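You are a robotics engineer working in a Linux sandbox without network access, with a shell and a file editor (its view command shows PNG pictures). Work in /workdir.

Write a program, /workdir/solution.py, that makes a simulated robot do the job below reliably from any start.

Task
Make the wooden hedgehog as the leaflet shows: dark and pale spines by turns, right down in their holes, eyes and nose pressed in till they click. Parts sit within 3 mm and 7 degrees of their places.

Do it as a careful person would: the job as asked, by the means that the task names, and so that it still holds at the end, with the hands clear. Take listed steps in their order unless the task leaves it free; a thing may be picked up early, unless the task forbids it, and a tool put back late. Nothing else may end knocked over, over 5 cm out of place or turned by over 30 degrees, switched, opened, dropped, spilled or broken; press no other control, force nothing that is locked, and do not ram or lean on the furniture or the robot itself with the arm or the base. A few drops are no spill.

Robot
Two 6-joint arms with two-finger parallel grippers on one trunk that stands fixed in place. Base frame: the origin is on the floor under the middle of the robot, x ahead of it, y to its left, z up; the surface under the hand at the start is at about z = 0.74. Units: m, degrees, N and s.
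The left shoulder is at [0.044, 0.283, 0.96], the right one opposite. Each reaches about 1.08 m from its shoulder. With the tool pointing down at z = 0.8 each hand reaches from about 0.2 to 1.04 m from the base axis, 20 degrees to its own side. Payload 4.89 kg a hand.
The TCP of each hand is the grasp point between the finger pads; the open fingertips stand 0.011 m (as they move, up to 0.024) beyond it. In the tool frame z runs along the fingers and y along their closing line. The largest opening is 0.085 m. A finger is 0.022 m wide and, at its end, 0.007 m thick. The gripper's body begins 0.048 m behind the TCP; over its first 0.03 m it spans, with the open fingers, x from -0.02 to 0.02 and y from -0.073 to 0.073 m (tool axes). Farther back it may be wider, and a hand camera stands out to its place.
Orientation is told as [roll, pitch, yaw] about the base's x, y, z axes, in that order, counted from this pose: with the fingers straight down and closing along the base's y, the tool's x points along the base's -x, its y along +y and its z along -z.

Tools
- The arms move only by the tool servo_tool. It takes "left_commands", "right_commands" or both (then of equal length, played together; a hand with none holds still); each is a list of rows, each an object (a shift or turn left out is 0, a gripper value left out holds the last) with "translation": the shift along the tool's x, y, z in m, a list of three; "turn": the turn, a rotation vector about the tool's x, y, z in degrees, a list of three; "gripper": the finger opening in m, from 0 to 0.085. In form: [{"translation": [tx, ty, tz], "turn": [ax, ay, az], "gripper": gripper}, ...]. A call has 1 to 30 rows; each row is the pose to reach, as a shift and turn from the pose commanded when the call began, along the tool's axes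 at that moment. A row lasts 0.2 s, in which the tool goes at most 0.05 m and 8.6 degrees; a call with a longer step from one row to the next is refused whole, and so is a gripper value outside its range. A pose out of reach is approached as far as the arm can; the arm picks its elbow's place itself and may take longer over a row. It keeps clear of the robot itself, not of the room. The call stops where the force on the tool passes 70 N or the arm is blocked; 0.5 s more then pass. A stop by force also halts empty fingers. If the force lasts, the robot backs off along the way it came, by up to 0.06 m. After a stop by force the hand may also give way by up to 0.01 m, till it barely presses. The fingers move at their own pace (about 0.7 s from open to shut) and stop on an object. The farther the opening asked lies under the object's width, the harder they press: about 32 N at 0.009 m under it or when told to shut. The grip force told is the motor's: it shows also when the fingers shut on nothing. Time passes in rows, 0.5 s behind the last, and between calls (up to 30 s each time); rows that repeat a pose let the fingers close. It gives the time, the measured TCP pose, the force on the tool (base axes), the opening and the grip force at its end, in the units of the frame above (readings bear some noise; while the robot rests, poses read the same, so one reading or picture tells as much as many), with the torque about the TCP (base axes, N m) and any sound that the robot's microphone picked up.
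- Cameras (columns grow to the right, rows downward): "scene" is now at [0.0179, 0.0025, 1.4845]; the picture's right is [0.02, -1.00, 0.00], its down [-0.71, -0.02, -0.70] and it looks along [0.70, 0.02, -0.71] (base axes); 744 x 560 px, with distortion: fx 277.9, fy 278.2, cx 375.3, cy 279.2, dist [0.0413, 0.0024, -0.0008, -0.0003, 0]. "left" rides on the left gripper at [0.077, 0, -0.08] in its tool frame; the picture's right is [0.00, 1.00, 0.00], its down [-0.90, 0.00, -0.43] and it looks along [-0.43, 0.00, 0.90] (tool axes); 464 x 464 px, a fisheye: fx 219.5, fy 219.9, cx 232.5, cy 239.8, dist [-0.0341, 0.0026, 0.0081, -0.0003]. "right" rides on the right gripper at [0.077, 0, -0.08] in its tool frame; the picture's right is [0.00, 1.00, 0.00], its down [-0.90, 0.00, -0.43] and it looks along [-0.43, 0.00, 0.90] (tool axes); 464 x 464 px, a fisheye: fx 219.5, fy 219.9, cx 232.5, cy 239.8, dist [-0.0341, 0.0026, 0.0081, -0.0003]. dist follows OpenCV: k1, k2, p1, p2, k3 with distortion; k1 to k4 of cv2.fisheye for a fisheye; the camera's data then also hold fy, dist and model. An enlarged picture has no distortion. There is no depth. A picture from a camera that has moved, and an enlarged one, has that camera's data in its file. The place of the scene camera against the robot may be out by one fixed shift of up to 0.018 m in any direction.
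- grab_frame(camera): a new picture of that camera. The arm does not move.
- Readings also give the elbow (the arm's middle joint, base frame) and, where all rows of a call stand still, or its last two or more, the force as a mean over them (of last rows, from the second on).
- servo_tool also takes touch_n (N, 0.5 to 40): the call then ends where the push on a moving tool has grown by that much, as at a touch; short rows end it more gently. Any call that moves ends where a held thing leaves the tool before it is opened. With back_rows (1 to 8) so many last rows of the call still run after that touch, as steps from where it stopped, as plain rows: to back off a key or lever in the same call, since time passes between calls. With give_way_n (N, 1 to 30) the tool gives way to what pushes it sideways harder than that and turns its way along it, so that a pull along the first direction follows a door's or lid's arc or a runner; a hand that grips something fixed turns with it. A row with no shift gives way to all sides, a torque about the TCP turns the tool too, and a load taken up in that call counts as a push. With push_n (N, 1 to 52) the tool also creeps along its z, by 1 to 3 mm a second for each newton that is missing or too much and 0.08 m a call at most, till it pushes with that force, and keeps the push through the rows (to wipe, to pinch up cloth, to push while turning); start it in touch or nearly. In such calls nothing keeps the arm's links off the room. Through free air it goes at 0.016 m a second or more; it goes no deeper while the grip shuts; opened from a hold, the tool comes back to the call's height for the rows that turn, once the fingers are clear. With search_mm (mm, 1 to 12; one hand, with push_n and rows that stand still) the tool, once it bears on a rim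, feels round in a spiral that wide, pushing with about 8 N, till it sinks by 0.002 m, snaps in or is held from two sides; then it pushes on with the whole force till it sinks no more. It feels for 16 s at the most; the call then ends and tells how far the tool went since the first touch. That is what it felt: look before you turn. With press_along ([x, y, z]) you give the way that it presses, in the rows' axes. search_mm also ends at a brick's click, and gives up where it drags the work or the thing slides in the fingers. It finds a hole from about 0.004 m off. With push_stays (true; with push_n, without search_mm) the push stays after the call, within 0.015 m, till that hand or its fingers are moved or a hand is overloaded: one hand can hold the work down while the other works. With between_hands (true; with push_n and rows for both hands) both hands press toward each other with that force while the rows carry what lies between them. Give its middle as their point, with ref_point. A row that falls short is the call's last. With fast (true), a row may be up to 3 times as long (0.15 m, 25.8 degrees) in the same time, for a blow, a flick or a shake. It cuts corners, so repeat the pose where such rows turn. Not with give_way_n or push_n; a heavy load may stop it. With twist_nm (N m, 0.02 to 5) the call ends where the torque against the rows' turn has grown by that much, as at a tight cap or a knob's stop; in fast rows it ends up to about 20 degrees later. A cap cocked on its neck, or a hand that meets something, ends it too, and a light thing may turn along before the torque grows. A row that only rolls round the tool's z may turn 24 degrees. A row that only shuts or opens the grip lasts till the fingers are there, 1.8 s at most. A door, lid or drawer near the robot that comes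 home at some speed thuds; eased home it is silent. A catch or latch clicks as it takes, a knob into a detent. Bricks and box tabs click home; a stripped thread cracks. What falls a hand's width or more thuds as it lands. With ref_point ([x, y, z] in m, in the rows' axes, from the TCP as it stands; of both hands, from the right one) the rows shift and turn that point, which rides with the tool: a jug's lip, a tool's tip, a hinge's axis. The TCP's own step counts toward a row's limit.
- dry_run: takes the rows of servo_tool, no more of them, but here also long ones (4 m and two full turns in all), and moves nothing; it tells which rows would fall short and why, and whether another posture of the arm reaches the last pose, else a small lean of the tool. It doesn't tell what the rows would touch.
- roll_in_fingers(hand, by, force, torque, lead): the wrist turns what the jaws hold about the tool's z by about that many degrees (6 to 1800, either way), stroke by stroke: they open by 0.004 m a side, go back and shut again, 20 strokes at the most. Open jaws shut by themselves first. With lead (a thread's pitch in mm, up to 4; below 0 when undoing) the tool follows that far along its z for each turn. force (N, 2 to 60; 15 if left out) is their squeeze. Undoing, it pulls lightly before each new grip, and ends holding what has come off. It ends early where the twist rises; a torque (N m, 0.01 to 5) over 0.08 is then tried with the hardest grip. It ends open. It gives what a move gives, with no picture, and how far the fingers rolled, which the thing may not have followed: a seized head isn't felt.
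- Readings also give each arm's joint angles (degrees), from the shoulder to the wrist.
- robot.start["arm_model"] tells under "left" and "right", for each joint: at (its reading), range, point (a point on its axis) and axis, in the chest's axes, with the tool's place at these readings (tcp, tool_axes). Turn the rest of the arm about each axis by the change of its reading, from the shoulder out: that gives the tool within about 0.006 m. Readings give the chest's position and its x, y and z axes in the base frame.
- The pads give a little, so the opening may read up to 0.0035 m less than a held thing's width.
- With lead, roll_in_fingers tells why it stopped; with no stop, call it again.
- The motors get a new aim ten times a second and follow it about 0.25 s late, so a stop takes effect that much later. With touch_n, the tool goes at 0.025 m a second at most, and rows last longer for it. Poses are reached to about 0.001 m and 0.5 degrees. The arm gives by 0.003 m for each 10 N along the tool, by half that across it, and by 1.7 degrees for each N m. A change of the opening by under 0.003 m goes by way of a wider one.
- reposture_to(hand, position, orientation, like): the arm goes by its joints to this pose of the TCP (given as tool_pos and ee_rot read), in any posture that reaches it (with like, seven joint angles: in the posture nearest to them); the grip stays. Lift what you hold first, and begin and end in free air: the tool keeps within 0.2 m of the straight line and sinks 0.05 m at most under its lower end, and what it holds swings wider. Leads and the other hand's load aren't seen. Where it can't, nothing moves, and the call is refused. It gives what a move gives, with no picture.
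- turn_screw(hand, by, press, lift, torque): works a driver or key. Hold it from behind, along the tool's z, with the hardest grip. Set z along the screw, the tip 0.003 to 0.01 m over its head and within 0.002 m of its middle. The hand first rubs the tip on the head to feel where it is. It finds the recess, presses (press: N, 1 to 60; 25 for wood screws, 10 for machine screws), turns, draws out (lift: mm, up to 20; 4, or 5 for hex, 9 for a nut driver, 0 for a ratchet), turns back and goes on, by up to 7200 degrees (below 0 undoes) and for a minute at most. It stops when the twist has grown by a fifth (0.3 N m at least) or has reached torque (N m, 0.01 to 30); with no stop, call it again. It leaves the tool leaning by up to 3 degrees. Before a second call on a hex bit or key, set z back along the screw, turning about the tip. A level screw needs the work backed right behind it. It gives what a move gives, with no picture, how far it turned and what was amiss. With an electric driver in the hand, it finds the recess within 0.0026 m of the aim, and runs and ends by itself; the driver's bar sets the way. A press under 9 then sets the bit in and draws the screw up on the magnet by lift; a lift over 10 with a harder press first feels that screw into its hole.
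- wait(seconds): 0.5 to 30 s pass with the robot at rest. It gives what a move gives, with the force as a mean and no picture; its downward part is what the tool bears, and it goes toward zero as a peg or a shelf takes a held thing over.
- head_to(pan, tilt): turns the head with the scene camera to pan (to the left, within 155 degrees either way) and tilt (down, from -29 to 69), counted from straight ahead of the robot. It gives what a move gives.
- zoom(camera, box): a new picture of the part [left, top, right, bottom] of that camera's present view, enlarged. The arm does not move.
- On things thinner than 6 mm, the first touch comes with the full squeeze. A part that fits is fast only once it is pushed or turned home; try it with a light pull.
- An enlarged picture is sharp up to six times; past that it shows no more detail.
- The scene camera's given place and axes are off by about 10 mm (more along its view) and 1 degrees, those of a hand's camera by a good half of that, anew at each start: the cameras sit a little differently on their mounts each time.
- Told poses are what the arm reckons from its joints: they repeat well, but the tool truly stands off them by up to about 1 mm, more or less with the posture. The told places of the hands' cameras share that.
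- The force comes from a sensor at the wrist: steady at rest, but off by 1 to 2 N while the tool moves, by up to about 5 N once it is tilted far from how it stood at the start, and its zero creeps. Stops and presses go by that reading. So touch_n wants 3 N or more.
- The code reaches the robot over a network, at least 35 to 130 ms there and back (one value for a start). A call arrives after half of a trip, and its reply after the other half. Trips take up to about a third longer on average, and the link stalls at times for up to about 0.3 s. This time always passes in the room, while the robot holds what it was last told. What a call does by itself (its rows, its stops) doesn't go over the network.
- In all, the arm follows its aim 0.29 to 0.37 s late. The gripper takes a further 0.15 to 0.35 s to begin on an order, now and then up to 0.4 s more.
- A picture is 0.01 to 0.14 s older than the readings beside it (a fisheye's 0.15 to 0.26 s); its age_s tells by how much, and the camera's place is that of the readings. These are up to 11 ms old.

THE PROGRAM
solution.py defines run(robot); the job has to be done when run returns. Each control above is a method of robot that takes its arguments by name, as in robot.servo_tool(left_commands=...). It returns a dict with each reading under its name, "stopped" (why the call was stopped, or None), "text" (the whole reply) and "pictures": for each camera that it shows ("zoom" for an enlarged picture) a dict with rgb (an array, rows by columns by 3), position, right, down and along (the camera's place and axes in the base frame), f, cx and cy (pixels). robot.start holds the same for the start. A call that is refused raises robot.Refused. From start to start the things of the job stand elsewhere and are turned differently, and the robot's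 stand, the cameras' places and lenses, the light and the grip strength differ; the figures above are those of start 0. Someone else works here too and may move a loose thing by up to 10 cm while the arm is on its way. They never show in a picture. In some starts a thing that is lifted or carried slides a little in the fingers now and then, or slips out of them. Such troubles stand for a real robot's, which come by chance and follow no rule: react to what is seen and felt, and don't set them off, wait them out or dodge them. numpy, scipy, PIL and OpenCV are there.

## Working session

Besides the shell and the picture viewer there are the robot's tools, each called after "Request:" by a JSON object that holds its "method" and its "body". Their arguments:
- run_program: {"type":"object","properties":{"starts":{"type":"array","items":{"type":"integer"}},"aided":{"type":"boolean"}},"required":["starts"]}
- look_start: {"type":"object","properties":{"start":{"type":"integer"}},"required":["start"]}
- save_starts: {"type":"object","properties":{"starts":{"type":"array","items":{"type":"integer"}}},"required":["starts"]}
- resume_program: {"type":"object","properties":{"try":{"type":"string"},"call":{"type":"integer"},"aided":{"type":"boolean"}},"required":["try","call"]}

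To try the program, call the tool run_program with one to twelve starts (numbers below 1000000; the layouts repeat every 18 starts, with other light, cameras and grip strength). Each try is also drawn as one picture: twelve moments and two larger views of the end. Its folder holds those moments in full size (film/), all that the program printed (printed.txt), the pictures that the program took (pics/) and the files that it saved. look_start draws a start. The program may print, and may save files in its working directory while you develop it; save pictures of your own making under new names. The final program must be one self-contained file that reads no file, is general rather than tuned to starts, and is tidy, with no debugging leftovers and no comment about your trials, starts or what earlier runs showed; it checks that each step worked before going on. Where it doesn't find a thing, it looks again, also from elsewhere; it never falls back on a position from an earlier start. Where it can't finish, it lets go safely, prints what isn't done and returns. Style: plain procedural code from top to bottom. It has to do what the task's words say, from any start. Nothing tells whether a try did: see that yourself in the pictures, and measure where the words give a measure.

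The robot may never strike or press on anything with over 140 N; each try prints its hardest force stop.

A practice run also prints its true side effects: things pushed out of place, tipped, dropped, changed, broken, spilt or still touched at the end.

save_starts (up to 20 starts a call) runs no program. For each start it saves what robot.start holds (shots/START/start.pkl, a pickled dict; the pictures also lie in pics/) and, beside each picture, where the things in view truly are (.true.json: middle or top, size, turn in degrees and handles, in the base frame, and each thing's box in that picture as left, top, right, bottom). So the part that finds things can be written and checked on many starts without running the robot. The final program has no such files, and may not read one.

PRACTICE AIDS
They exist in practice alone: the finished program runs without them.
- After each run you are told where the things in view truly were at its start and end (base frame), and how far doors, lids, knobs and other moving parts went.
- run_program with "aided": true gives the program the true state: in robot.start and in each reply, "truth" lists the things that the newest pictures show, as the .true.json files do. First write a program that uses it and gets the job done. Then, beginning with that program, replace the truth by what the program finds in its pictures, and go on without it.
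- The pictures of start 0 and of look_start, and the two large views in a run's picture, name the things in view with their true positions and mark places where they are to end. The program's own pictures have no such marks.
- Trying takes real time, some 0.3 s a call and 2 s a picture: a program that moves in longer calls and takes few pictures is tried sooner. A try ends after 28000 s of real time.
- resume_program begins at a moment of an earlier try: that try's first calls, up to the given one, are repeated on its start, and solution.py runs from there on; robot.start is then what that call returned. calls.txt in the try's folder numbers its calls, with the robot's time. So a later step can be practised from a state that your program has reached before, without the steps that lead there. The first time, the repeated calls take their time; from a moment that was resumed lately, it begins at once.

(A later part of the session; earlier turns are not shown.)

View /tmp/m.png

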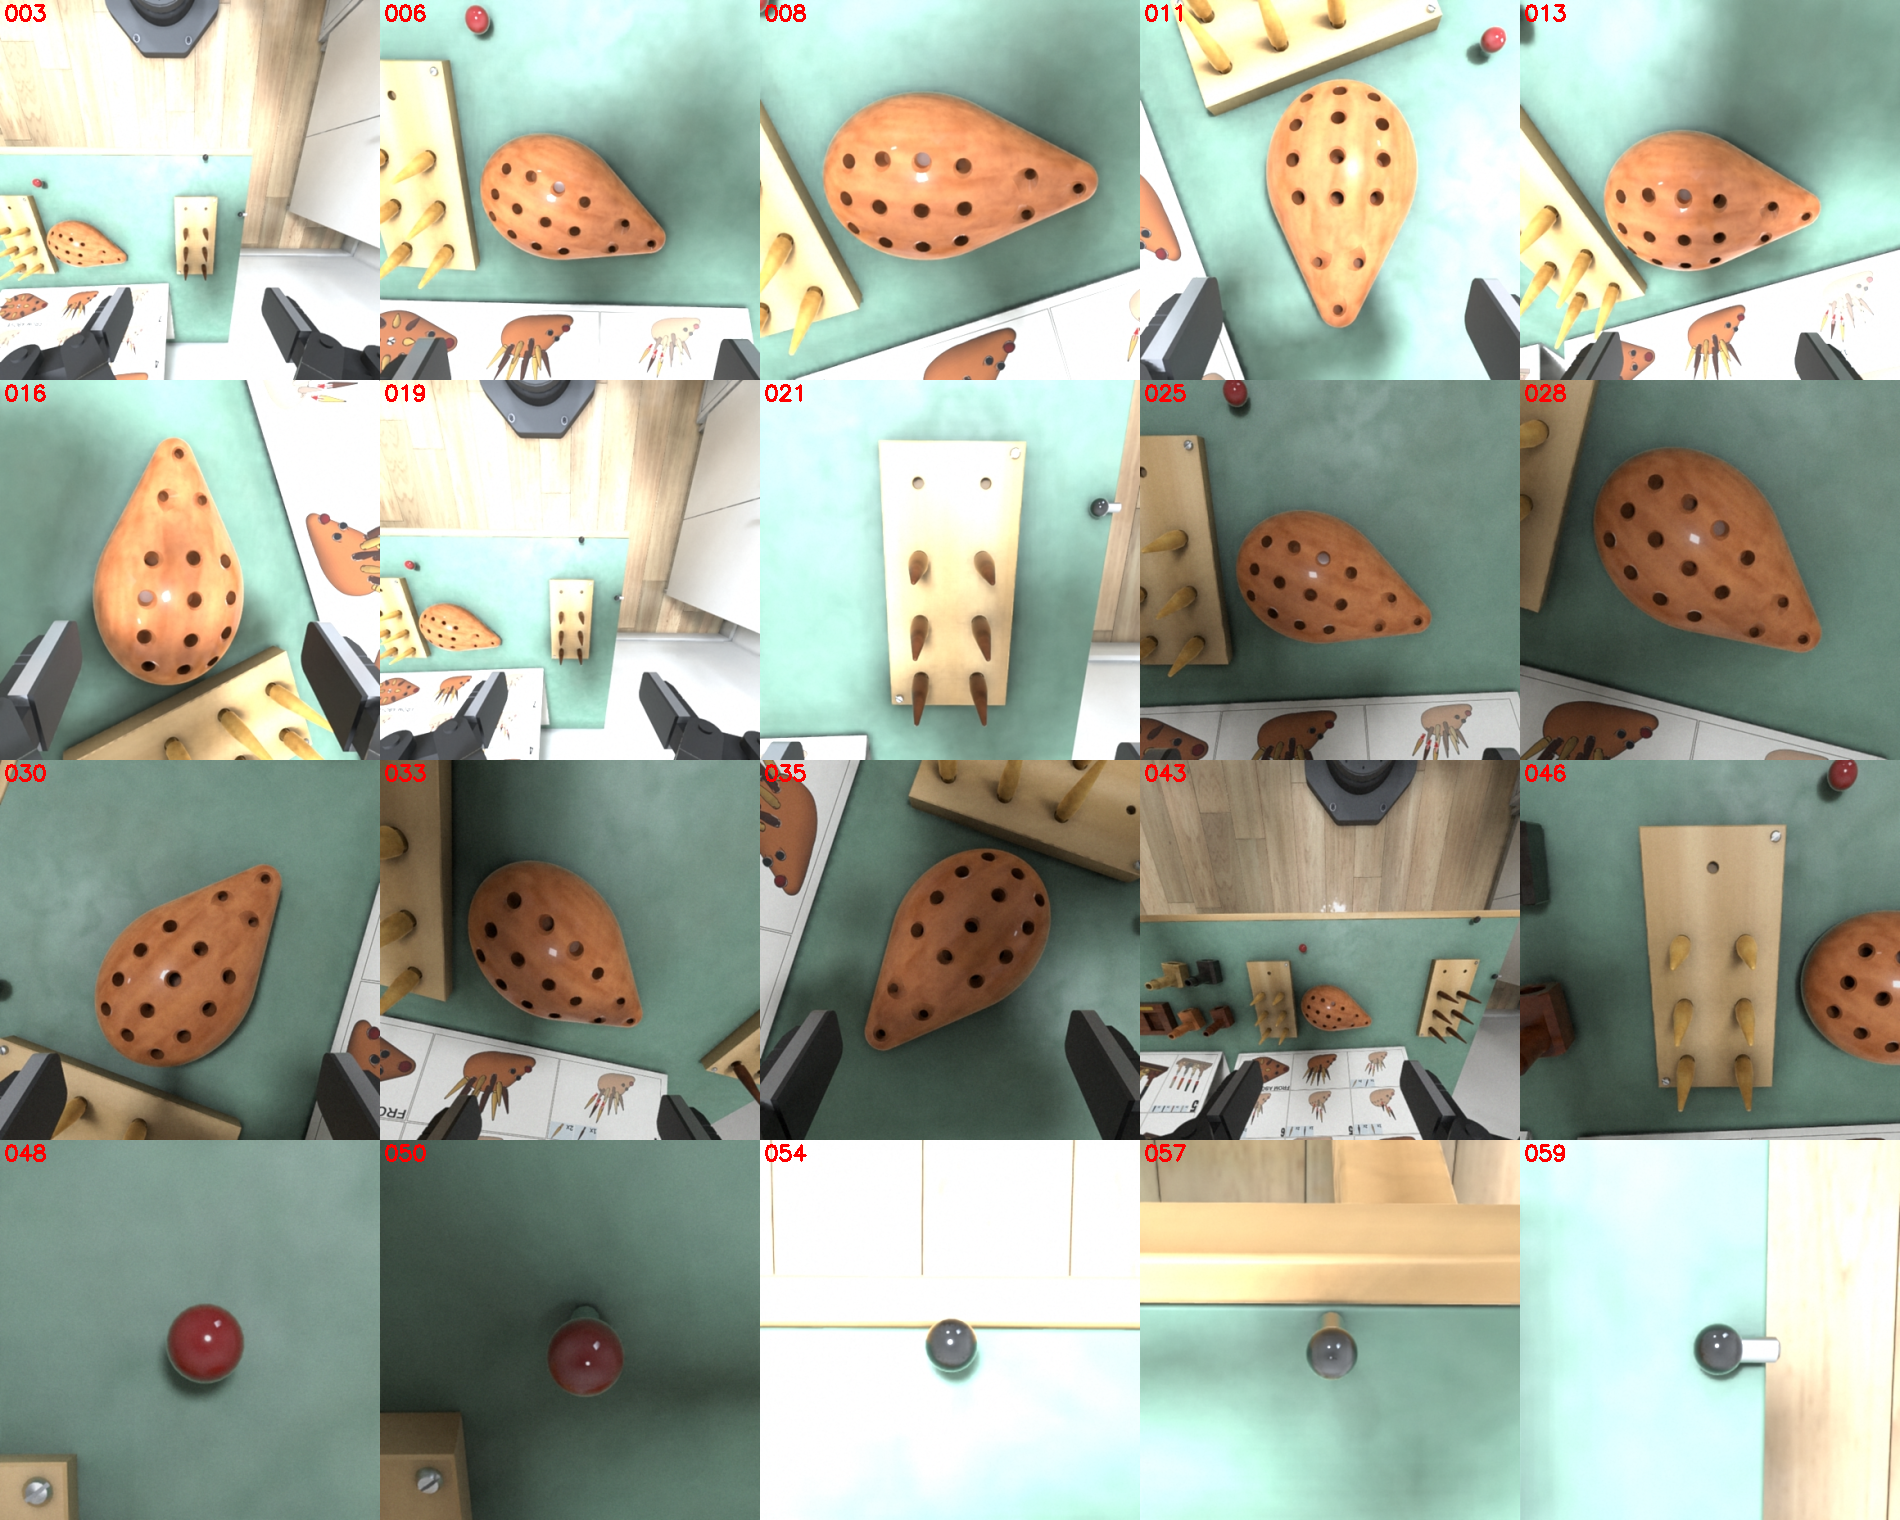

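```bash
cd /workdir && python3 - <<'E'
import cv2,glob,numpy as np
def crop(n,x0,y0,x1,y1):
    im=cv2.imread('runs/024_start139/pics/%03d_zoom.png'%n); s=im.shape[0]/380
    c=im[int(y0*s):int(y1*s),int(x0*s):int(x1*s)][::-1,::-1]
    return cv2.resize(c,(800,400),interpolation=cv2.INTER_CUBIC)
ref=cv2.imread('runs/002_start0/pics/001_zoom.png')[370:520,380:700]
cv2.imwrite('/tmp/m.png',np.vstack([np.hstack([crop(43,90,280,200,335),crop(6,0,295,200,380)]),np.hstack([crop(3,0,280,110,335),cv2.resize(ref,(800,400),interpolation=cv2.INTER_CUBIC)])]))
E
```

```text
(no output)
```

View /tmp/m.png

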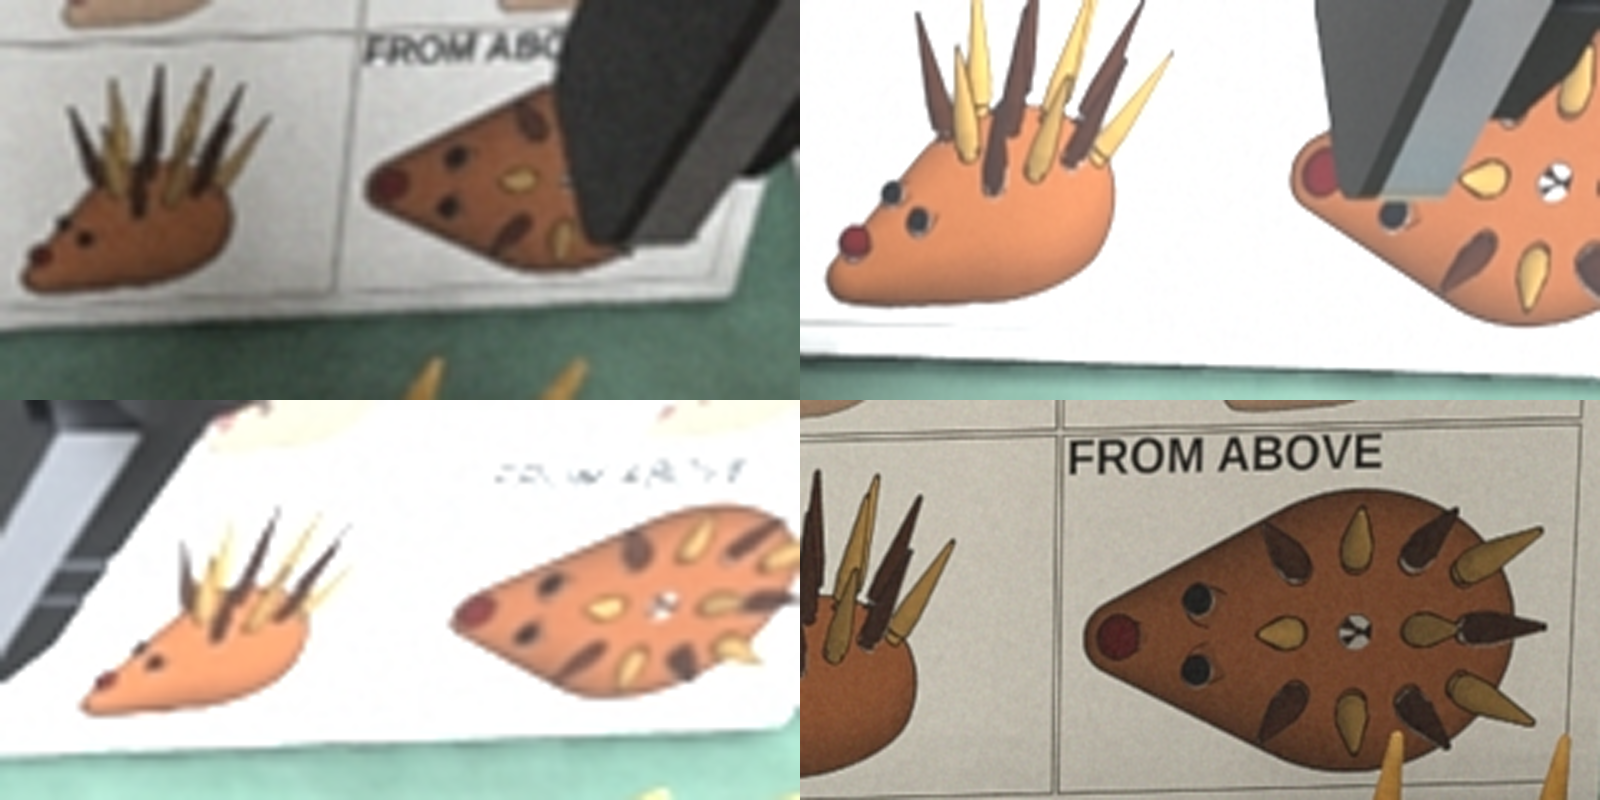

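Request:
{"method": "run_program", "body": {"starts": [216,217,218,219,220,221,222,223,224,225,226,227]}}

```text
start 216: the program ran to its end; ended at 1842 s after 936 calls; force stops 0; side effects: wj spine1 on the floor; wj spine4 on the floor; picture: runs/025_start216/film.png
truly, at the start (base frame, m): hedgehog body middle [0.754, -0.083, 0.77], turned 164.0 degrees; walnut spine middle [0.74, 0.195, 0.782], turned -90.0 degrees; maple spine middle [0.74, -0.175, 0.782], turned -90.0 degrees; walnut spine middle [0.74, 0.155, 0.782], turned -90.0 degrees; maple spine middle [0.74, -0.215, 0.782], turned -90.0 degrees; walnut spine middle [0.782, 0.195, 0.782], turned -90.0 degrees; maple spine middle [0.782, -0.175, 0.782], turned -90.0 degrees; walnut spine middle [0.782, 0.155, 0.782], turned -90.0 degrees; maple spine middle [0.782, -0.215, 0.782], turned -90.0 degrees; walnut spine middle [0.824, 0.195, 0.782], turned -90.0 degrees; maple spine middle [0.824, -0.175, 0.782], turned -90.0 degrees; walnut spine middle [0.824, 0.155, 0.782], turned -90.0 degrees; maple spine middle [0.824, -0.215, 0.782], turned -90.0 degrees; glass eye middle [0.609, 0.201, 0.75], turned -90.0 degrees; glass eye middle [0.655, 0.234, 0.75], turned -125.0 degrees; glass nose middle [0.625, -0.123, 0.752], turned -25.0 degrees
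truly, at the end (base frame, m): hedgehog body middle [0.752, -0.032, 0.77], turned -173.0 degrees; walnut spine middle [0.762, -0.06, 0.813], turned -161.0 degrees; maple spine middle [0.242, 0.108, 0.006], turned 55.0 degrees; walnut spine middle [0.756, -0.002, 0.813], turned -5.0 degrees; maple spine middle [0.76, -0.031, 0.819], turned 59.0 degrees; walnut spine middle [0.431, 0.352, 0.006], turned -141.0 degrees; maple spine middle [0.701, -0.038, 0.819], turned -98.0 degrees; walnut spine middle [0.707, -0.07, 0.812], turned -36.0 degrees; maple spine middle [0.727, -0.001, 0.815], turned -148.0 degrees; walnut spine middle [0.699, -0.006, 0.812], turned -87.0 degrees; maple spine middle [0.676, -0.015, 0.802], turned -141.0 degrees; walnut spine middle [0.677, -0.042, 0.807], turned -70.0 degrees; maple spine middle [0.682, -0.068, 0.802], turned -67.0 degrees; glass eye middle [0.792, -0.039, 0.777], turned -128.0 degrees; glass eye middle [0.789, -0.015, 0.777], turned -46.0 degrees; glass nose middle [0.82, -0.023, 0.769], turned -37.0 degrees
Not done: part 7 (dark) is not in its hole; part 8 (pale) is not in its hole

start 217: the program ran to its end; ended at 797 s after 418 calls; force stops 0; side effects: none; picture: runs/025_start217/film.png
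truly, at the start (base frame, m): hedgehog body middle [0.812, 0.041, 0.77], turned -85.0 degrees; walnut spine middle [0.79, 0.245, 0.782], turned -90.0 degrees; maple spine middle [0.79, -0.125, 0.782], turned -90.0 degrees; walnut spine middle [0.79, 0.205, 0.782], turned -90.0 degrees; maple spine middle [0.79, -0.165, 0.782], turned -90.0 degrees; walnut spine middle [0.832, 0.245, 0.782], turned -90.0 degrees; maple spine middle [0.832, -0.125, 0.782], turned -90.0 degrees; walnut spine middle [0.832, 0.205, 0.782], turned -90.0 degrees; maple spine middle [0.832, -0.165, 0.782], turned -90.0 degrees; walnut spine middle [0.874, 0.245, 0.782], turned -90.0 degrees; maple spine middle [0.874, -0.125, 0.782], turned -90.0 degrees; walnut spine middle [0.874, 0.205, 0.782], turned -90.0 degrees; maple spine middle [0.874, -0.165, 0.782], turned -90.0 degrees; glass eye middle [0.704, 0.267, 0.75], turned 161.0 degrees; glass eye middle [0.672, 0.257, 0.75], turned 156.0 degrees; glass nose middle [0.689, -0.044, 0.752], turned -6.0 degrees
truly, at the end (base frame, m): hedgehog body middle [0.724, 0.045, 0.77], turned -127.0 degrees; walnut spine middle [0.752, 0.033, 0.813], turned -98.0 degrees; maple spine middle [0.739, 0.007, 0.815], turned -16.0 degrees; walnut spine middle [0.705, 0.069, 0.813], turned -114.0 degrees; maple spine middle [0.729, 0.052, 0.819], turned -71.0 degrees; walnut spine middle [0.712, 0.028, 0.823], turned 0.0 degrees; maple spine middle [0.694, 0.003, 0.819], turned -51.0 degrees; walnut spine middle [0.721, -0.014, 0.812], turned -167.0 degrees; maple spine middle [0.684, 0.049, 0.815], turned -112.0 degrees; walnut spine middle [0.669, 0.025, 0.812], turned -41.0 degrees; maple spine middle [0.702, -0.03, 0.802], turned 33.0 degrees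; walnut spine middle [0.679, -0.016, 0.807], turned -26.0 degrees; maple spine middle [0.66, 0.002, 0.802], turned -90.0 degrees; glass eye middle [0.758, 0.068, 0.777], turned 11.0 degrees; glass nose middle [0.765, 0.1, 0.769], turned -114.0 degrees; olive bowl middle [0.747, -0.334, 0.78], turned -98.0 degrees
The hedgehog is built.

start 218: the program ran to its end; ended at 683 s after 397 calls; force stops 0; side effects: none; picture: runs/025_start218/film.png
truly, at the start (base frame, m): hedgehog body middle [0.721, -0.044, 0.77], turned 66.0 degrees; walnut spine middle [0.74, 0.145, 0.782], turned -90.0 degrees; maple spine middle [0.74, -0.225, 0.782], turned -90.0 degrees; walnut spine middle [0.74, 0.105, 0.782], turned -90.0 degrees; maple spine middle [0.74, -0.265, 0.782], turned -90.0 degrees; walnut spine middle [0.782, 0.145, 0.782], turned -90.0 degrees; maple spine middle [0.782, -0.225, 0.782], turned -90.0 degrees; walnut spine middle [0.782, 0.105, 0.782], turned -90.0 degrees; maple spine middle [0.782, -0.265, 0.782], turned -90.0 degrees; walnut spine middle [0.824, 0.145, 0.782], turned -90.0 degrees; maple spine middle [0.824, -0.225, 0.782], turned -90.0 degrees; walnut spine middle [0.824, 0.105, 0.782], turned -90.0 degrees; maple spine middle [0.824, -0.265, 0.782], turned -90.0 degrees; glass eye middle [0.654, 0.209, 0.75], turned -105.0 degrees; glass eye middle [0.646, 0.087, 0.75], turned -21.0 degrees; glass nose middle [0.617, -0.168, 0.752], turned 43.0 degrees
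truly, at the end (base frame, m): hedgehog body middle [0.698, 0.005, 0.77], turned 169.0 degrees; walnut spine middle [0.699, -0.025, 0.813], turned -156.0 degrees; maple spine middle [0.671, -0.025, 0.815], turned -81.0 degrees; walnut spine middle [0.71, 0.033, 0.813], turned -156.0 degrees; maple spine middle [0.706, 0.003, 0.819], turned -118.0 degrees; walnut spine middle [0.676, 0.009, 0.823], turned -51.0 degrees; maple spine middle [0.647, 0.014, 0.819], turned -115.0 degrees; walnut spine middle [0.644, -0.018, 0.812], turned -46.0 degrees; maple spine middle [0.683, 0.043, 0.815], turned -176.0 degrees; walnut spine middle [0.656, 0.046, 0.812], turned -105.0 degrees; maple spine middle [0.631, 0.044, 0.802], turned -157.0 degrees; walnut spine middle [0.623, 0.019, 0.807], turned -87.0 degrees; maple spine middle [0.621, -0.008, 0.802], turned -90.0 degrees; glass eye middle [0.733, -0.014, 0.777], turned 145.0 degrees; glass eye middle [0.738, 0.01, 0.777], turned 6.0 degrees; glass nose middle [0.765, -0.007, 0.769], turned -174.0 degrees
The hedgehog is built.

start 219: the program ran to its end; ended at 766 s after 436 calls; force stops 0; side effects: none; picture: runs/025_start219/film.png
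truly, at the start (base frame, m): hedgehog body middle [0.773, -0.095, 0.77], turned 3.0 degrees; walnut spine middle [0.74, 0.145, 0.782], turned -90.0 degrees; maple spine middle [0.74, -0.225, 0.782], turned -90.0 degrees; walnut spine middle [0.74, 0.105, 0.782], turned -90.0 degrees; maple spine middle [0.74, -0.265, 0.782], turned -90.0 degrees; walnut spine middle [0.782, 0.145, 0.782], turned -90.0 degrees; maple spine middle [0.782, -0.225, 0.782], turned -90.0 degrees; walnut spine middle [0.782, 0.105, 0.782], turned -90.0 degrees; maple spine middle [0.782, -0.265, 0.782], turned -90.0 degrees; walnut spine middle [0.824, 0.145, 0.782], turned -90.0 degrees; maple spine middle [0.824, -0.225, 0.782], turned -90.0 degrees; walnut spine middle [0.824, 0.105, 0.782], turned -90.0 degrees; maple spine middle [0.824, -0.265, 0.782], turned -90.0 degrees; glass eye middle [0.65, 0.121, 0.75], turned -132.0 degrees; glass eye middle [0.694, 0.062, 0.75], turned 99.0 degrees; glass nose middle [0.661, -0.134, 0.752], turned -74.0 degrees
truly, at the end (base frame, m): hedgehog body middle [0.712, -0.066, 0.77], turned 142.0 degrees; walnut spine middle [0.736, -0.047, 0.813], turned -56.0 degrees; maple spine middle [0.674, -0.08, 0.815], turned -109.0 degrees; walnut spine middle [0.7, -0.094, 0.813], turned -87.0 degrees; maple spine middle [0.719, -0.072, 0.819], turned -115.0 degrees; walnut spine middle [0.695, -0.053, 0.823], turned -75.0 degrees; maple spine middle [0.672, -0.034, 0.819], turned -133.0 degrees; walnut spine middle [0.654, -0.061, 0.812], turned -75.0 degrees; maple spine middle [0.717, -0.026, 0.815], turned 164.0 degrees; walnut spine middle [0.694, -0.01, 0.812], turned -134.0 degrees; maple spine middle [0.671, 0.0, 0.802], turned -5.0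 degrees; walnut spine middle [0.652, -0.019, 0.807], turned -114.0 degrees; maple spine middle [0.638, -0.041, 0.802], turned -116.0 degrees; glass eye middle [0.735, -0.1, 0.777], turned -6.0 degrees; glass eye middle [0.75, -0.08, 0.777], turned -157.0 degrees; glass nose middle [0.766, -0.109, 0.769], turned 49.0 degrees
The hedgehog is built.

start 220: the program ran to its end; ended at 549 s after 345 calls; force stops 0; side effects: none; picture: runs/025_start220/film.png
truly, at the start (base frame, m): hedgehog body middle [0.722, 0.009, 0.77], turned 173.0 degrees; walnut spine middle [0.74, 0.195, 0.782], turned -90.0 degrees; maple spine middle [0.74, -0.175, 0.782], turned -90.0 degrees; walnut spine middle [0.74, 0.155, 0.782], turned -90.0 degrees; maple spine middle [0.74, -0.215, 0.782], turned -90.0 degrees; walnut spine middle [0.782, 0.195, 0.782], turned -90.0 degrees; maple spine middle [0.782, -0.175, 0.782], turned -90.0 degrees; walnut spine middle [0.782, 0.155, 0.782], turned -90.0 degrees; maple spine middle [0.782, -0.215, 0.782], turned -90.0 degrees; walnut spine middle [0.824, 0.195, 0.782], turned -90.0 degrees; maple spine middle [0.824, -0.175, 0.782], turned -90.0 degrees; walnut spine middle [0.824, 0.155, 0.782], turned -90.0 degrees; maple spine middle [0.824, -0.215, 0.782], turned -90.0 degrees; glass eye middle [0.614, 0.242, 0.75], turned -117.0 degrees; glass eye middle [0.648, 0.147, 0.75], turned 165.0 degrees; glass nose middle [0.647, -0.138, 0.752], turned 144.0 degrees
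truly, at the end (base frame, m): hedgehog body middle [0.723, 0.009, 0.77], turned 173.0 degrees; walnut spine middle [0.727, -0.022, 0.813], turned -116.0 degrees; maple spine middle [0.697, -0.023, 0.815], turned -77.0 degrees; walnut spine middle [0.733, 0.037, 0.813], turned -161.0 degrees; maple spine middle [0.732, 0.007, 0.819], turned -110.0 degrees; walnut spine middle [0.702, 0.011, 0.823], turned -51.0 degrees; maple spine middle [0.672, 0.015, 0.819], turned -108.0 degrees; walnut spine middle [0.67, -0.017, 0.812], turned -42.0 degrees; maple spine middle [0.706, 0.046, 0.815], turned -173.0 degrees; walnut spine middle [0.679, 0.047, 0.812], turned -102.0 degrees; maple spine middle [0.654, 0.044, 0.802], turned -156.0 degrees; walnut spine middle [0.647, 0.018, 0.807], turned -84.0 degrees; maple spine middle [0.646, -0.009, 0.802], turned -80.0 degrees; glass eye middle [0.759, -0.009, 0.777], turned -140.0 degrees; glass eye middle [0.762, 0.016, 0.777], turned -170.0 degrees; glass nose middle [0.791, 0.0, 0.769], turned 144.0 degrees
The hedgehog is built.

start 221: the program ran to its end; ended at 737 s after 398 calls; force stops 0; side effects: none; picture: runs/025_start221/film.png
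truly, at the start (base frame, m): hedgehog body middle [0.757, 0.055, 0.77], turned 88.0 degrees; walnut spine middle [0.79, 0.245, 0.782], turned -90.0 degrees; maple spine middle [0.79, -0.125, 0.782], turned -90.0 degrees; walnut spine middle [0.79, 0.205, 0.782], turned -90.0 degrees; maple spine middle [0.79, -0.165, 0.782], turned -90.0 degrees; walnut spine middle [0.832, 0.245, 0.782], turned -90.0 degrees; maple spine middle [0.832, -0.125, 0.782], turned -90.0 degrees; walnut spine middle [0.832, 0.205, 0.782], turned -90.0 degrees; maple spine middle [0.832, -0.165, 0.782], turned -90.0 degrees; walnut spine middle [0.874, 0.245, 0.782], turned -90.0 degrees; maple spine middle [0.874, -0.125, 0.782], turned -90.0 degrees; walnut spine middle [0.874, 0.205, 0.782], turned -90.0 degrees; maple spine middle [0.874, -0.165, 0.782], turned -90.0 degrees; glass eye middle [0.713, 0.305, 0.75], turned 170.0 degrees; glass nose middle [0.697, -0.127, 0.752], turned -97.0 degrees; bog oak bowl middle [0.742, -0.264, 0.78], turned -94.0 degrees
truly, at the end (base frame, m): hedgehog body middle [0.727, 0.06, 0.77], turned -122.0 degrees; walnut spine middle [0.756, 0.051, 0.813], turned -99.0 degrees; maple spine middle [0.745, 0.024, 0.815], turned -12.0 degrees; walnut spine middle [0.706, 0.083, 0.813], turned -109.0 degrees; maple spine middle [0.732, 0.068, 0.819], turned -76.0 degrees; walnut spine middle [0.715, 0.042, 0.823], turned 0.0 degrees; maple spine middle [0.7, 0.017, 0.819], turned -60.0 degrees; walnut spine middle [0.728, 0.002, 0.812], turned -161.0 degrees; maple spine middle [0.686, 0.061, 0.815], turned -108.0 degrees; walnut spine middle [0.674, 0.036, 0.812], turned -36.0 degrees; maple spine middle [0.666, 0.013, 0.802], turned -90.0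 degrees; walnut spine middle [0.686, -0.004, 0.807], turned -20.0 degrees; maple spine middle [0.711, -0.016, 0.802], turned -21.0 degrees; glass eye middle [0.758, 0.086, 0.777], turned 37.0 degrees; glass eye middle [0.737, 0.1, 0.777], turned -106.0 degrees; glass nose middle [0.763, 0.118, 0.769], turned 132.0 degrees
The hedgehog is built.

start 222: the program ran to its end; ended at 804 s after 423 calls; force stops 0; side effects: none; picture: runs/025_start222/film.png
truly, at the start (base frame, m): hedgehog body middle [0.79, -0.019, 0.77], turned 34.0 degrees; walnut spine middle [0.79, 0.195, 0.782], turned -90.0 degrees; maple spine middle [0.79, -0.175, 0.782], turned -90.0 degrees; walnut spine middle [0.79, 0.155, 0.782], turned -90.0 degrees; maple spine middle [0.79, -0.215, 0.782], turned -90.0 degrees; walnut spine middle [0.832, 0.195, 0.782], turned -90.0 degrees; maple spine middle [0.832, -0.175, 0.782], turned -90.0 degrees; walnut spine middle [0.832, 0.155, 0.782], turned -90.0 degrees; maple spine middle [0.832, -0.215, 0.782], turned -90.0 degrees; walnut spine middle [0.874, 0.195, 0.782], turned -90.0 degrees; maple spine middle [0.874, -0.175, 0.782], turned -90.0 degrees; walnut spine middle [0.874, 0.155, 0.782], turned -90.0 degrees; maple spine middle [0.874, -0.215, 0.782], turned -90.0 degrees; glass nose middle [0.712, -0.132, 0.752], turned -46.0 degrees; bog oak bowl middle [0.742, -0.314, 0.78], turned -94.0 degrees; olive bowl middle [0.747, -0.384, 0.78], turned -98.0 degrees
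truly, at the end (base frame, m): hedgehog body middle [0.743, 0.043, 0.77], turned 174.0 degrees; walnut spine middle [0.747, 0.013, 0.813], turned -122.0 degrees; maple spine middle [0.718, 0.011, 0.815], turned -78.0 degrees; walnut spine middle [0.753, 0.071, 0.813], turned -150.0 degrees; maple spine middle [0.752, 0.042, 0.819], turned -112.0 degrees; walnut spine middle [0.722, 0.045, 0.823], turned -50.0 degrees; maple spine middle [0.691, 0.048, 0.819], turned -112.0 degrees; walnut spine middle [0.69, 0.016, 0.812], turned -40.0 degrees; maple spine middle [0.725, 0.079, 0.815], turned -143.0 degrees; walnut spine middle [0.697, 0.08, 0.812], turned -102.0 degrees; maple spine middle [0.673, 0.077, 0.802], turned -155.0 degrees; walnut spine middle [0.667, 0.05, 0.807], turned -81.0 degrees; maple spine middle [0.667, 0.024, 0.802], turned -86.0 degrees; glass eye middle [0.782, 0.051, 0.777], turned -112.0 degrees; glass eye middle [0.78, 0.026, 0.777], turned 110.0 degrees; glass nose middle [0.811, 0.036, 0.769], turned 145.0 degrees
The hedgehog is built.

start 223: the program ran to its end; ended at 598 s after 362 calls; force stops 0; side effects: none; picture: runs/025_start223/film.png
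truly, at the start (base frame, m): hedgehog body middle [0.757, 0.012, 0.77], turned -160.0 degrees; walnut spine middle [0.79, 0.195, 0.782], turned -90.0 degrees; maple spine middle [0.79, -0.175, 0.782], turned -90.0 degrees; walnut spine middle [0.79, 0.155, 0.782], turned -90.0 degrees; maple spine middle [0.79, -0.215, 0.782], turned -90.0 degrees; walnut spine middle [0.832, 0.195, 0.782], turned -90.0 degrees; maple spine middle [0.832, -0.175, 0.782], turned -90.0 degrees; walnut spine middle [0.832, 0.155, 0.782], turned -90.0 degrees; maple spine middle [0.832, -0.215, 0.782], turned -90.0 degrees; walnut spine middle [0.874, 0.195, 0.782], turned -90.0 degrees; maple spine middle [0.874, -0.175, 0.782], turned -90.0 degrees; walnut spine middle [0.874, 0.155, 0.782], turned -90.0 degrees; maple spine middle [0.874, -0.215, 0.782], turned -90.0 degrees; glass eye middle [0.71, 0.198, 0.75], turned -21.0 degrees; glass eye middle [0.68, 0.25, 0.75], turned 128.0 degrees; glass nose middle [0.75, -0.14, 0.752], turned 157.0 degrees
truly, at the end (base frame, m): hedgehog body middle [0.755, -0.029, 0.77], turned 149.0 degrees; walnut spine middle [0.776, -0.008, 0.813], turned -142.0 degrees; maple spine middle [0.719, -0.048, 0.815], turned -101.0 degrees; walnut spine middle [0.747, -0.058, 0.813], turned -76.0 degrees; maple spine middle [0.762, -0.033, 0.819], turned -121.0 degrees; walnut spine middle [0.737, -0.018, 0.823], turned -70.0 degrees; maple spine middle [0.711, -0.003, 0.819], turned -133.0 degrees; walnut spine middle [0.697, -0.032, 0.812], turned -65.0 degrees; maple spine middle [0.754, 0.011, 0.815], turned -75.0 degrees; walnut spine middle [0.73, 0.024, 0.812], turned -126.0 degrees; maple spine middle [0.706, 0.031, 0.802], turned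 2.0 degrees; walnut spine middle [0.689, 0.009, 0.807], turned -107.0 degrees; maple spine middle [0.678, -0.014, 0.802], turned -109.0 degrees; glass eye middle [0.795, -0.038, 0.777], turned 169.0 degrees; glass eye middle [0.782, -0.059, 0.777], turned 81.0 degrees; glass nose middle [0.814, -0.064, 0.769], turned 42.0 degrees
The hedgehog is built.

start 224: the program ran to its end; ended at 963 s after 508 calls; force stops 0; side effects: none; picture: runs/025_start224/film.png
truly, at the start (base frame, m): hedgehog body middle [0.835, -0.015, 0.77], turned -84.0 degrees; walnut spine middle [0.79, 0.195, 0.782], turned -90.0 degrees; maple spine middle [0.79, -0.175, 0.782], turned -90.0 degrees; walnut spine middle [0.79, 0.155, 0.782], turned -90.0 degrees; maple spine middle [0.79, -0.215, 0.782], turned -90.0 degrees; walnut spine middle [0.832, 0.195, 0.782], turned -90.0 degrees; maple spine middle [0.832, -0.175, 0.782], turned -90.0 degrees; walnut spine middle [0.832, 0.155, 0.782], turned -90.0 degrees; maple spine middle [0.832, -0.215, 0.782], turned -90.0 degrees; walnut spine middle [0.874, 0.195, 0.782], turned -90.0 degrees; maple spine middle [0.874, -0.175, 0.782], turned -90.0 degrees; walnut spine middle [0.874, 0.155, 0.782], turned -90.0 degrees; maple spine middle [0.874, -0.215, 0.782], turned -90.0 degrees; glass eye middle [0.748, 0.274, 0.744], turned -8.0 degrees; glass nose middle [0.665, -0.134, 0.752], turned -143.0 degrees; bog oak bowl middle [0.742, -0.314, 0.78], turned -94.0 degrees
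truly, at the end (base frame, m): hedgehog body middle [0.744, 0.032, 0.77], turned 167.0 degrees; walnut spine middle [0.745, 0.002, 0.813], turned -120.0 degrees; maple spine middle [0.716, 0.003, 0.815], turned -86.0 degrees; walnut spine middle [0.757, 0.059, 0.813], turned -157.0 degrees; maple spine middle [0.752, 0.03, 0.819], turned -121.0 degrees; walnut spine middle [0.723, 0.037, 0.823], turned -56.0 degrees; maple spine middle [0.694, 0.044, 0.819], turned -114.0 degrees; walnut spine middle [0.689, 0.011, 0.812], turned -55.0 degrees; maple spine middle [0.731, 0.07, 0.815], turned -142.0 degrees; walnut spine middle [0.704, 0.075, 0.812], turned -109.0 degrees; maple spine middle [0.679, 0.074, 0.802], turned 173.0 degrees; walnut spine middle [0.67, 0.049, 0.807], turned -90.0 degrees; maple spine middle [0.667, 0.022, 0.802], turned -93.0 degrees; glass eye middle [0.784, 0.036, 0.777], turned -86.0 degrees; glass eye middle [0.779, 0.012, 0.777], turned -178.0 degrees; glass nose middle [0.811, 0.017, 0.769], turned 27.0 degrees
The hedgehog is built.

start 225: the program ran to its end; ended at 793 s after 437 calls; force stops 0; side effects: none; picture: runs/025_start225/film.png
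truly, at the start (base frame, m): hedgehog body middle [0.772, -0.041, 0.77], turned -79.0 degrees; walnut spine middle [0.74, 0.145, 0.782], turned -90.0 degrees; maple spine middle [0.74, -0.225, 0.782], turned -90.0 degrees; walnut spine middle [0.74, 0.105, 0.782], turned -90.0 degrees; maple spine middle [0.74, -0.265, 0.782], turned -90.0 degrees; walnut spine middle [0.782, 0.145, 0.782], turned -90.0 degrees; maple spine middle [0.782, -0.225, 0.782], turned -90.0 degrees; walnut spine middle [0.782, 0.105, 0.782], turned -90.0 degrees; maple spine middle [0.782, -0.265, 0.782], turned -90.0 degrees; walnut spine middle [0.824, 0.145, 0.782], turned -90.0 degrees; maple spine middle [0.824, -0.225, 0.782], turned -90.0 degrees; walnut spine middle [0.824, 0.105, 0.782], turned -90.0 degrees; maple spine middle [0.824, -0.265, 0.782], turned -90.0 degrees; glass eye middle [0.696, 0.145, 0.761], turned -90.0 degrees; glass eye middle [0.667, 0.0, 0.75], turned -164.0 degrees; glass nose middle [0.673, -0.307, 0.752], turned -103.0 degrees
truly, at the end (base frame, m): hedgehog body middle [0.727, -0.056, 0.77], turned 139.0 degrees; walnut spine middle [0.751, -0.038, 0.813], turned -60.0 degrees; maple spine middle [0.688, -0.068, 0.815], turned -113.0 degrees; walnut spine middle [0.713, -0.083, 0.813], turned -95.0 degrees; maple spine middle [0.733, -0.062, 0.819], turned -121.0 degrees; walnut spine middle [0.711, -0.042, 0.823], turned -80.0 degrees; maple spine middle [0.688, -0.023, 0.819], turned -136.0 degrees; walnut spine middle [0.668, -0.048, 0.812], turned -79.0 degrees; maple spine middle [0.733, -0.016, 0.815], turned -29.0 degrees; walnut spine middle [0.711, 0.001, 0.812], turned -130.0 degrees; maple spine middle [0.689, 0.012, 0.802],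 turned -8.0 degrees; walnut spine middle [0.669, -0.006, 0.807], turned -115.0 degrees; maple spine middle [0.654, -0.028, 0.802], turned -117.0 degrees; glass eye middle [0.764, -0.071, 0.777], turned 100.0 degrees; glass eye middle [0.748, -0.09, 0.777], turned -35.0 degrees; glass nose middle [0.779, -0.1, 0.769], turned 91.0 degrees
The hedgehog is built.

start 226: the program ran to its end; ended at 706 s after 397 calls; force stops 0; side effects: none; picture: runs/025_start226/film.png
truly, at the start (base frame, m): hedgehog body middle [0.716, -0.021, 0.77], turned -100.0 degrees; walnut spine middle [0.74, 0.195, 0.782], turned -90.0 degrees; maple spine middle [0.74, -0.175, 0.782], turned -90.0 degrees; walnut spine middle [0.74, 0.155, 0.782], turned -90.0 degrees; maple spine middle [0.74, -0.215, 0.782], turned -90.0 degrees; walnut spine middle [0.782, 0.195, 0.782], turned -90.0 degrees; maple spine middle [0.782, -0.175, 0.782], turned -90.0 degrees; walnut spine middle [0.782, 0.155, 0.782], turned -90.0 degrees; maple spine middle [0.782, -0.215, 0.782], turned -90.0 degrees; walnut spine middle [0.824, 0.195, 0.782], turned -90.0 degrees; maple spine middle [0.824, -0.175, 0.782], turned -90.0 degrees; walnut spine middle [0.824, 0.155, 0.782], turned -90.0 degrees; maple spine middle [0.824, -0.215, 0.782], turned -90.0 degrees; glass nose middle [0.623, -0.148, 0.752], turned -138.0 degrees; bog oak bowl middle [0.692, -0.314, 0.78], turned -94.0 degrees; olive bowl middle [0.697, -0.384, 0.78], turned -98.0 degrees
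truly, at the end (base frame, m): hedgehog body middle [0.662, 0.057, 0.77], turned -70.0 degrees; walnut spine middle [0.687, 0.075, 0.813], turned -29.0 degrees; maple spine middle [0.702, 0.05, 0.815], turned -142.0 degrees; walnut spine middle [0.632, 0.055, 0.813], turned -57.0 degrees; maple spine middle [0.659, 0.066, 0.819], turned -119.0 degrees; walnut spine middle [0.67, 0.037, 0.823], turned -100.0 degrees; maple spine middle [0.68, 0.01, 0.819], turned -13.0 degrees; walnut spine middle [0.71, 0.023, 0.812], turned -106.0 degrees; maple spine middle [0.637, 0.026, 0.815], turned -55.0 degrees; walnut spine middle [0.689, -0.013, 0.807], turned -134.0 degrees; maple spine middle [0.713, -0.002, 0.802], turned -149.0 degrees; walnut spine middle [0.649, 0.0, 0.812], turned -160.0 degrees; maple spine middle [0.663, -0.02, 0.802], turned -38.0 degrees; glass eye middle [0.637, 0.089, 0.777], turned 158.0 degrees; glass eye middle [0.661, 0.098, 0.777], turned -120.0 degrees; glass nose middle [0.639, 0.122, 0.769], turned -53.0 degrees
The hedgehog is built.

start 227: the program ran to its end; ended at 691 s after 387 calls; force stops 0; side effects: none; picture: runs/025_start227/film.png
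truly, at the start (base frame, m): hedgehog body middle [0.723, 0.004, 0.77], turned -32.0 degrees; walnut spine middle [0.74, 0.195, 0.782], turned -90.0 degrees; maple spine middle [0.74, -0.175, 0.782], turned -90.0 degrees; walnut spine middle [0.74, 0.155, 0.782], turned -90.0 degrees; maple spine middle [0.74, -0.215, 0.782], turned -90.0 degrees; walnut spine middle [0.782, 0.195, 0.782], turned -90.0 degrees; maple spine middle [0.782, -0.175, 0.782], turned -90.0 degrees; walnut spine middle [0.782, 0.155, 0.782], turned -90.0 degrees; maple spine middle [0.782, -0.215, 0.782], turned -90.0 degrees; walnut spine middle [0.824, 0.195, 0.782], turned -90.0 degrees; maple spine middle [0.824, -0.175, 0.782], turned -90.0 degrees; walnut spine middle [0.824, 0.155, 0.782], turned -90.0 degrees; maple spine middle [0.824, -0.215, 0.782], turned -90.0 degrees; glass eye middle [0.623, 0.226, 0.75], turned 8.0 degrees; glass eye middle [0.676, 0.273, 0.75], turned 118.0 degrees; glass nose middle [0.628, -0.117, 0.752], turned -32.0 degrees
truly, at the end (base frame, m): hedgehog body middle [0.728, -0.008, 0.77], turned 152.0 degrees; walnut spine middle [0.721, -0.037, 0.813], turned -137.0 degrees; maple spine middle [0.693, -0.028, 0.815], turned -98.0 degrees; walnut spine middle [0.748, 0.015, 0.813], turned -24.0 degrees; maple spine middle [0.735, -0.012, 0.819], turned -122.0 degrees; walnut spine middle [0.709, 0.002, 0.823], turned -66.0 degrees; maple spine middle [0.683, 0.016, 0.819], turned -128.0 degrees; walnut spine middle [0.67, -0.014, 0.812], turned -68.0 degrees; maple spine middle [0.725, 0.032, 0.815], turned 177.0 degrees; walnut spine middle [0.7, 0.044, 0.812], turned -122.0 degrees; maple spine middle [0.676, 0.05, 0.802], turned 6.0 degrees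; walnut spine middle [0.661, 0.027, 0.807], turned -102.0 degrees; maple spine middle [0.651, 0.003, 0.802], turned -105.0 degrees; glass eye middle [0.768, -0.015, 0.777], turned -152.0 degrees; glass eye middle [0.756, -0.037, 0.777], turned -105.0 degrees; glass nose middle [0.789, -0.04, 0.769], turned 102.0 degrees
The hedgehog is built.
```

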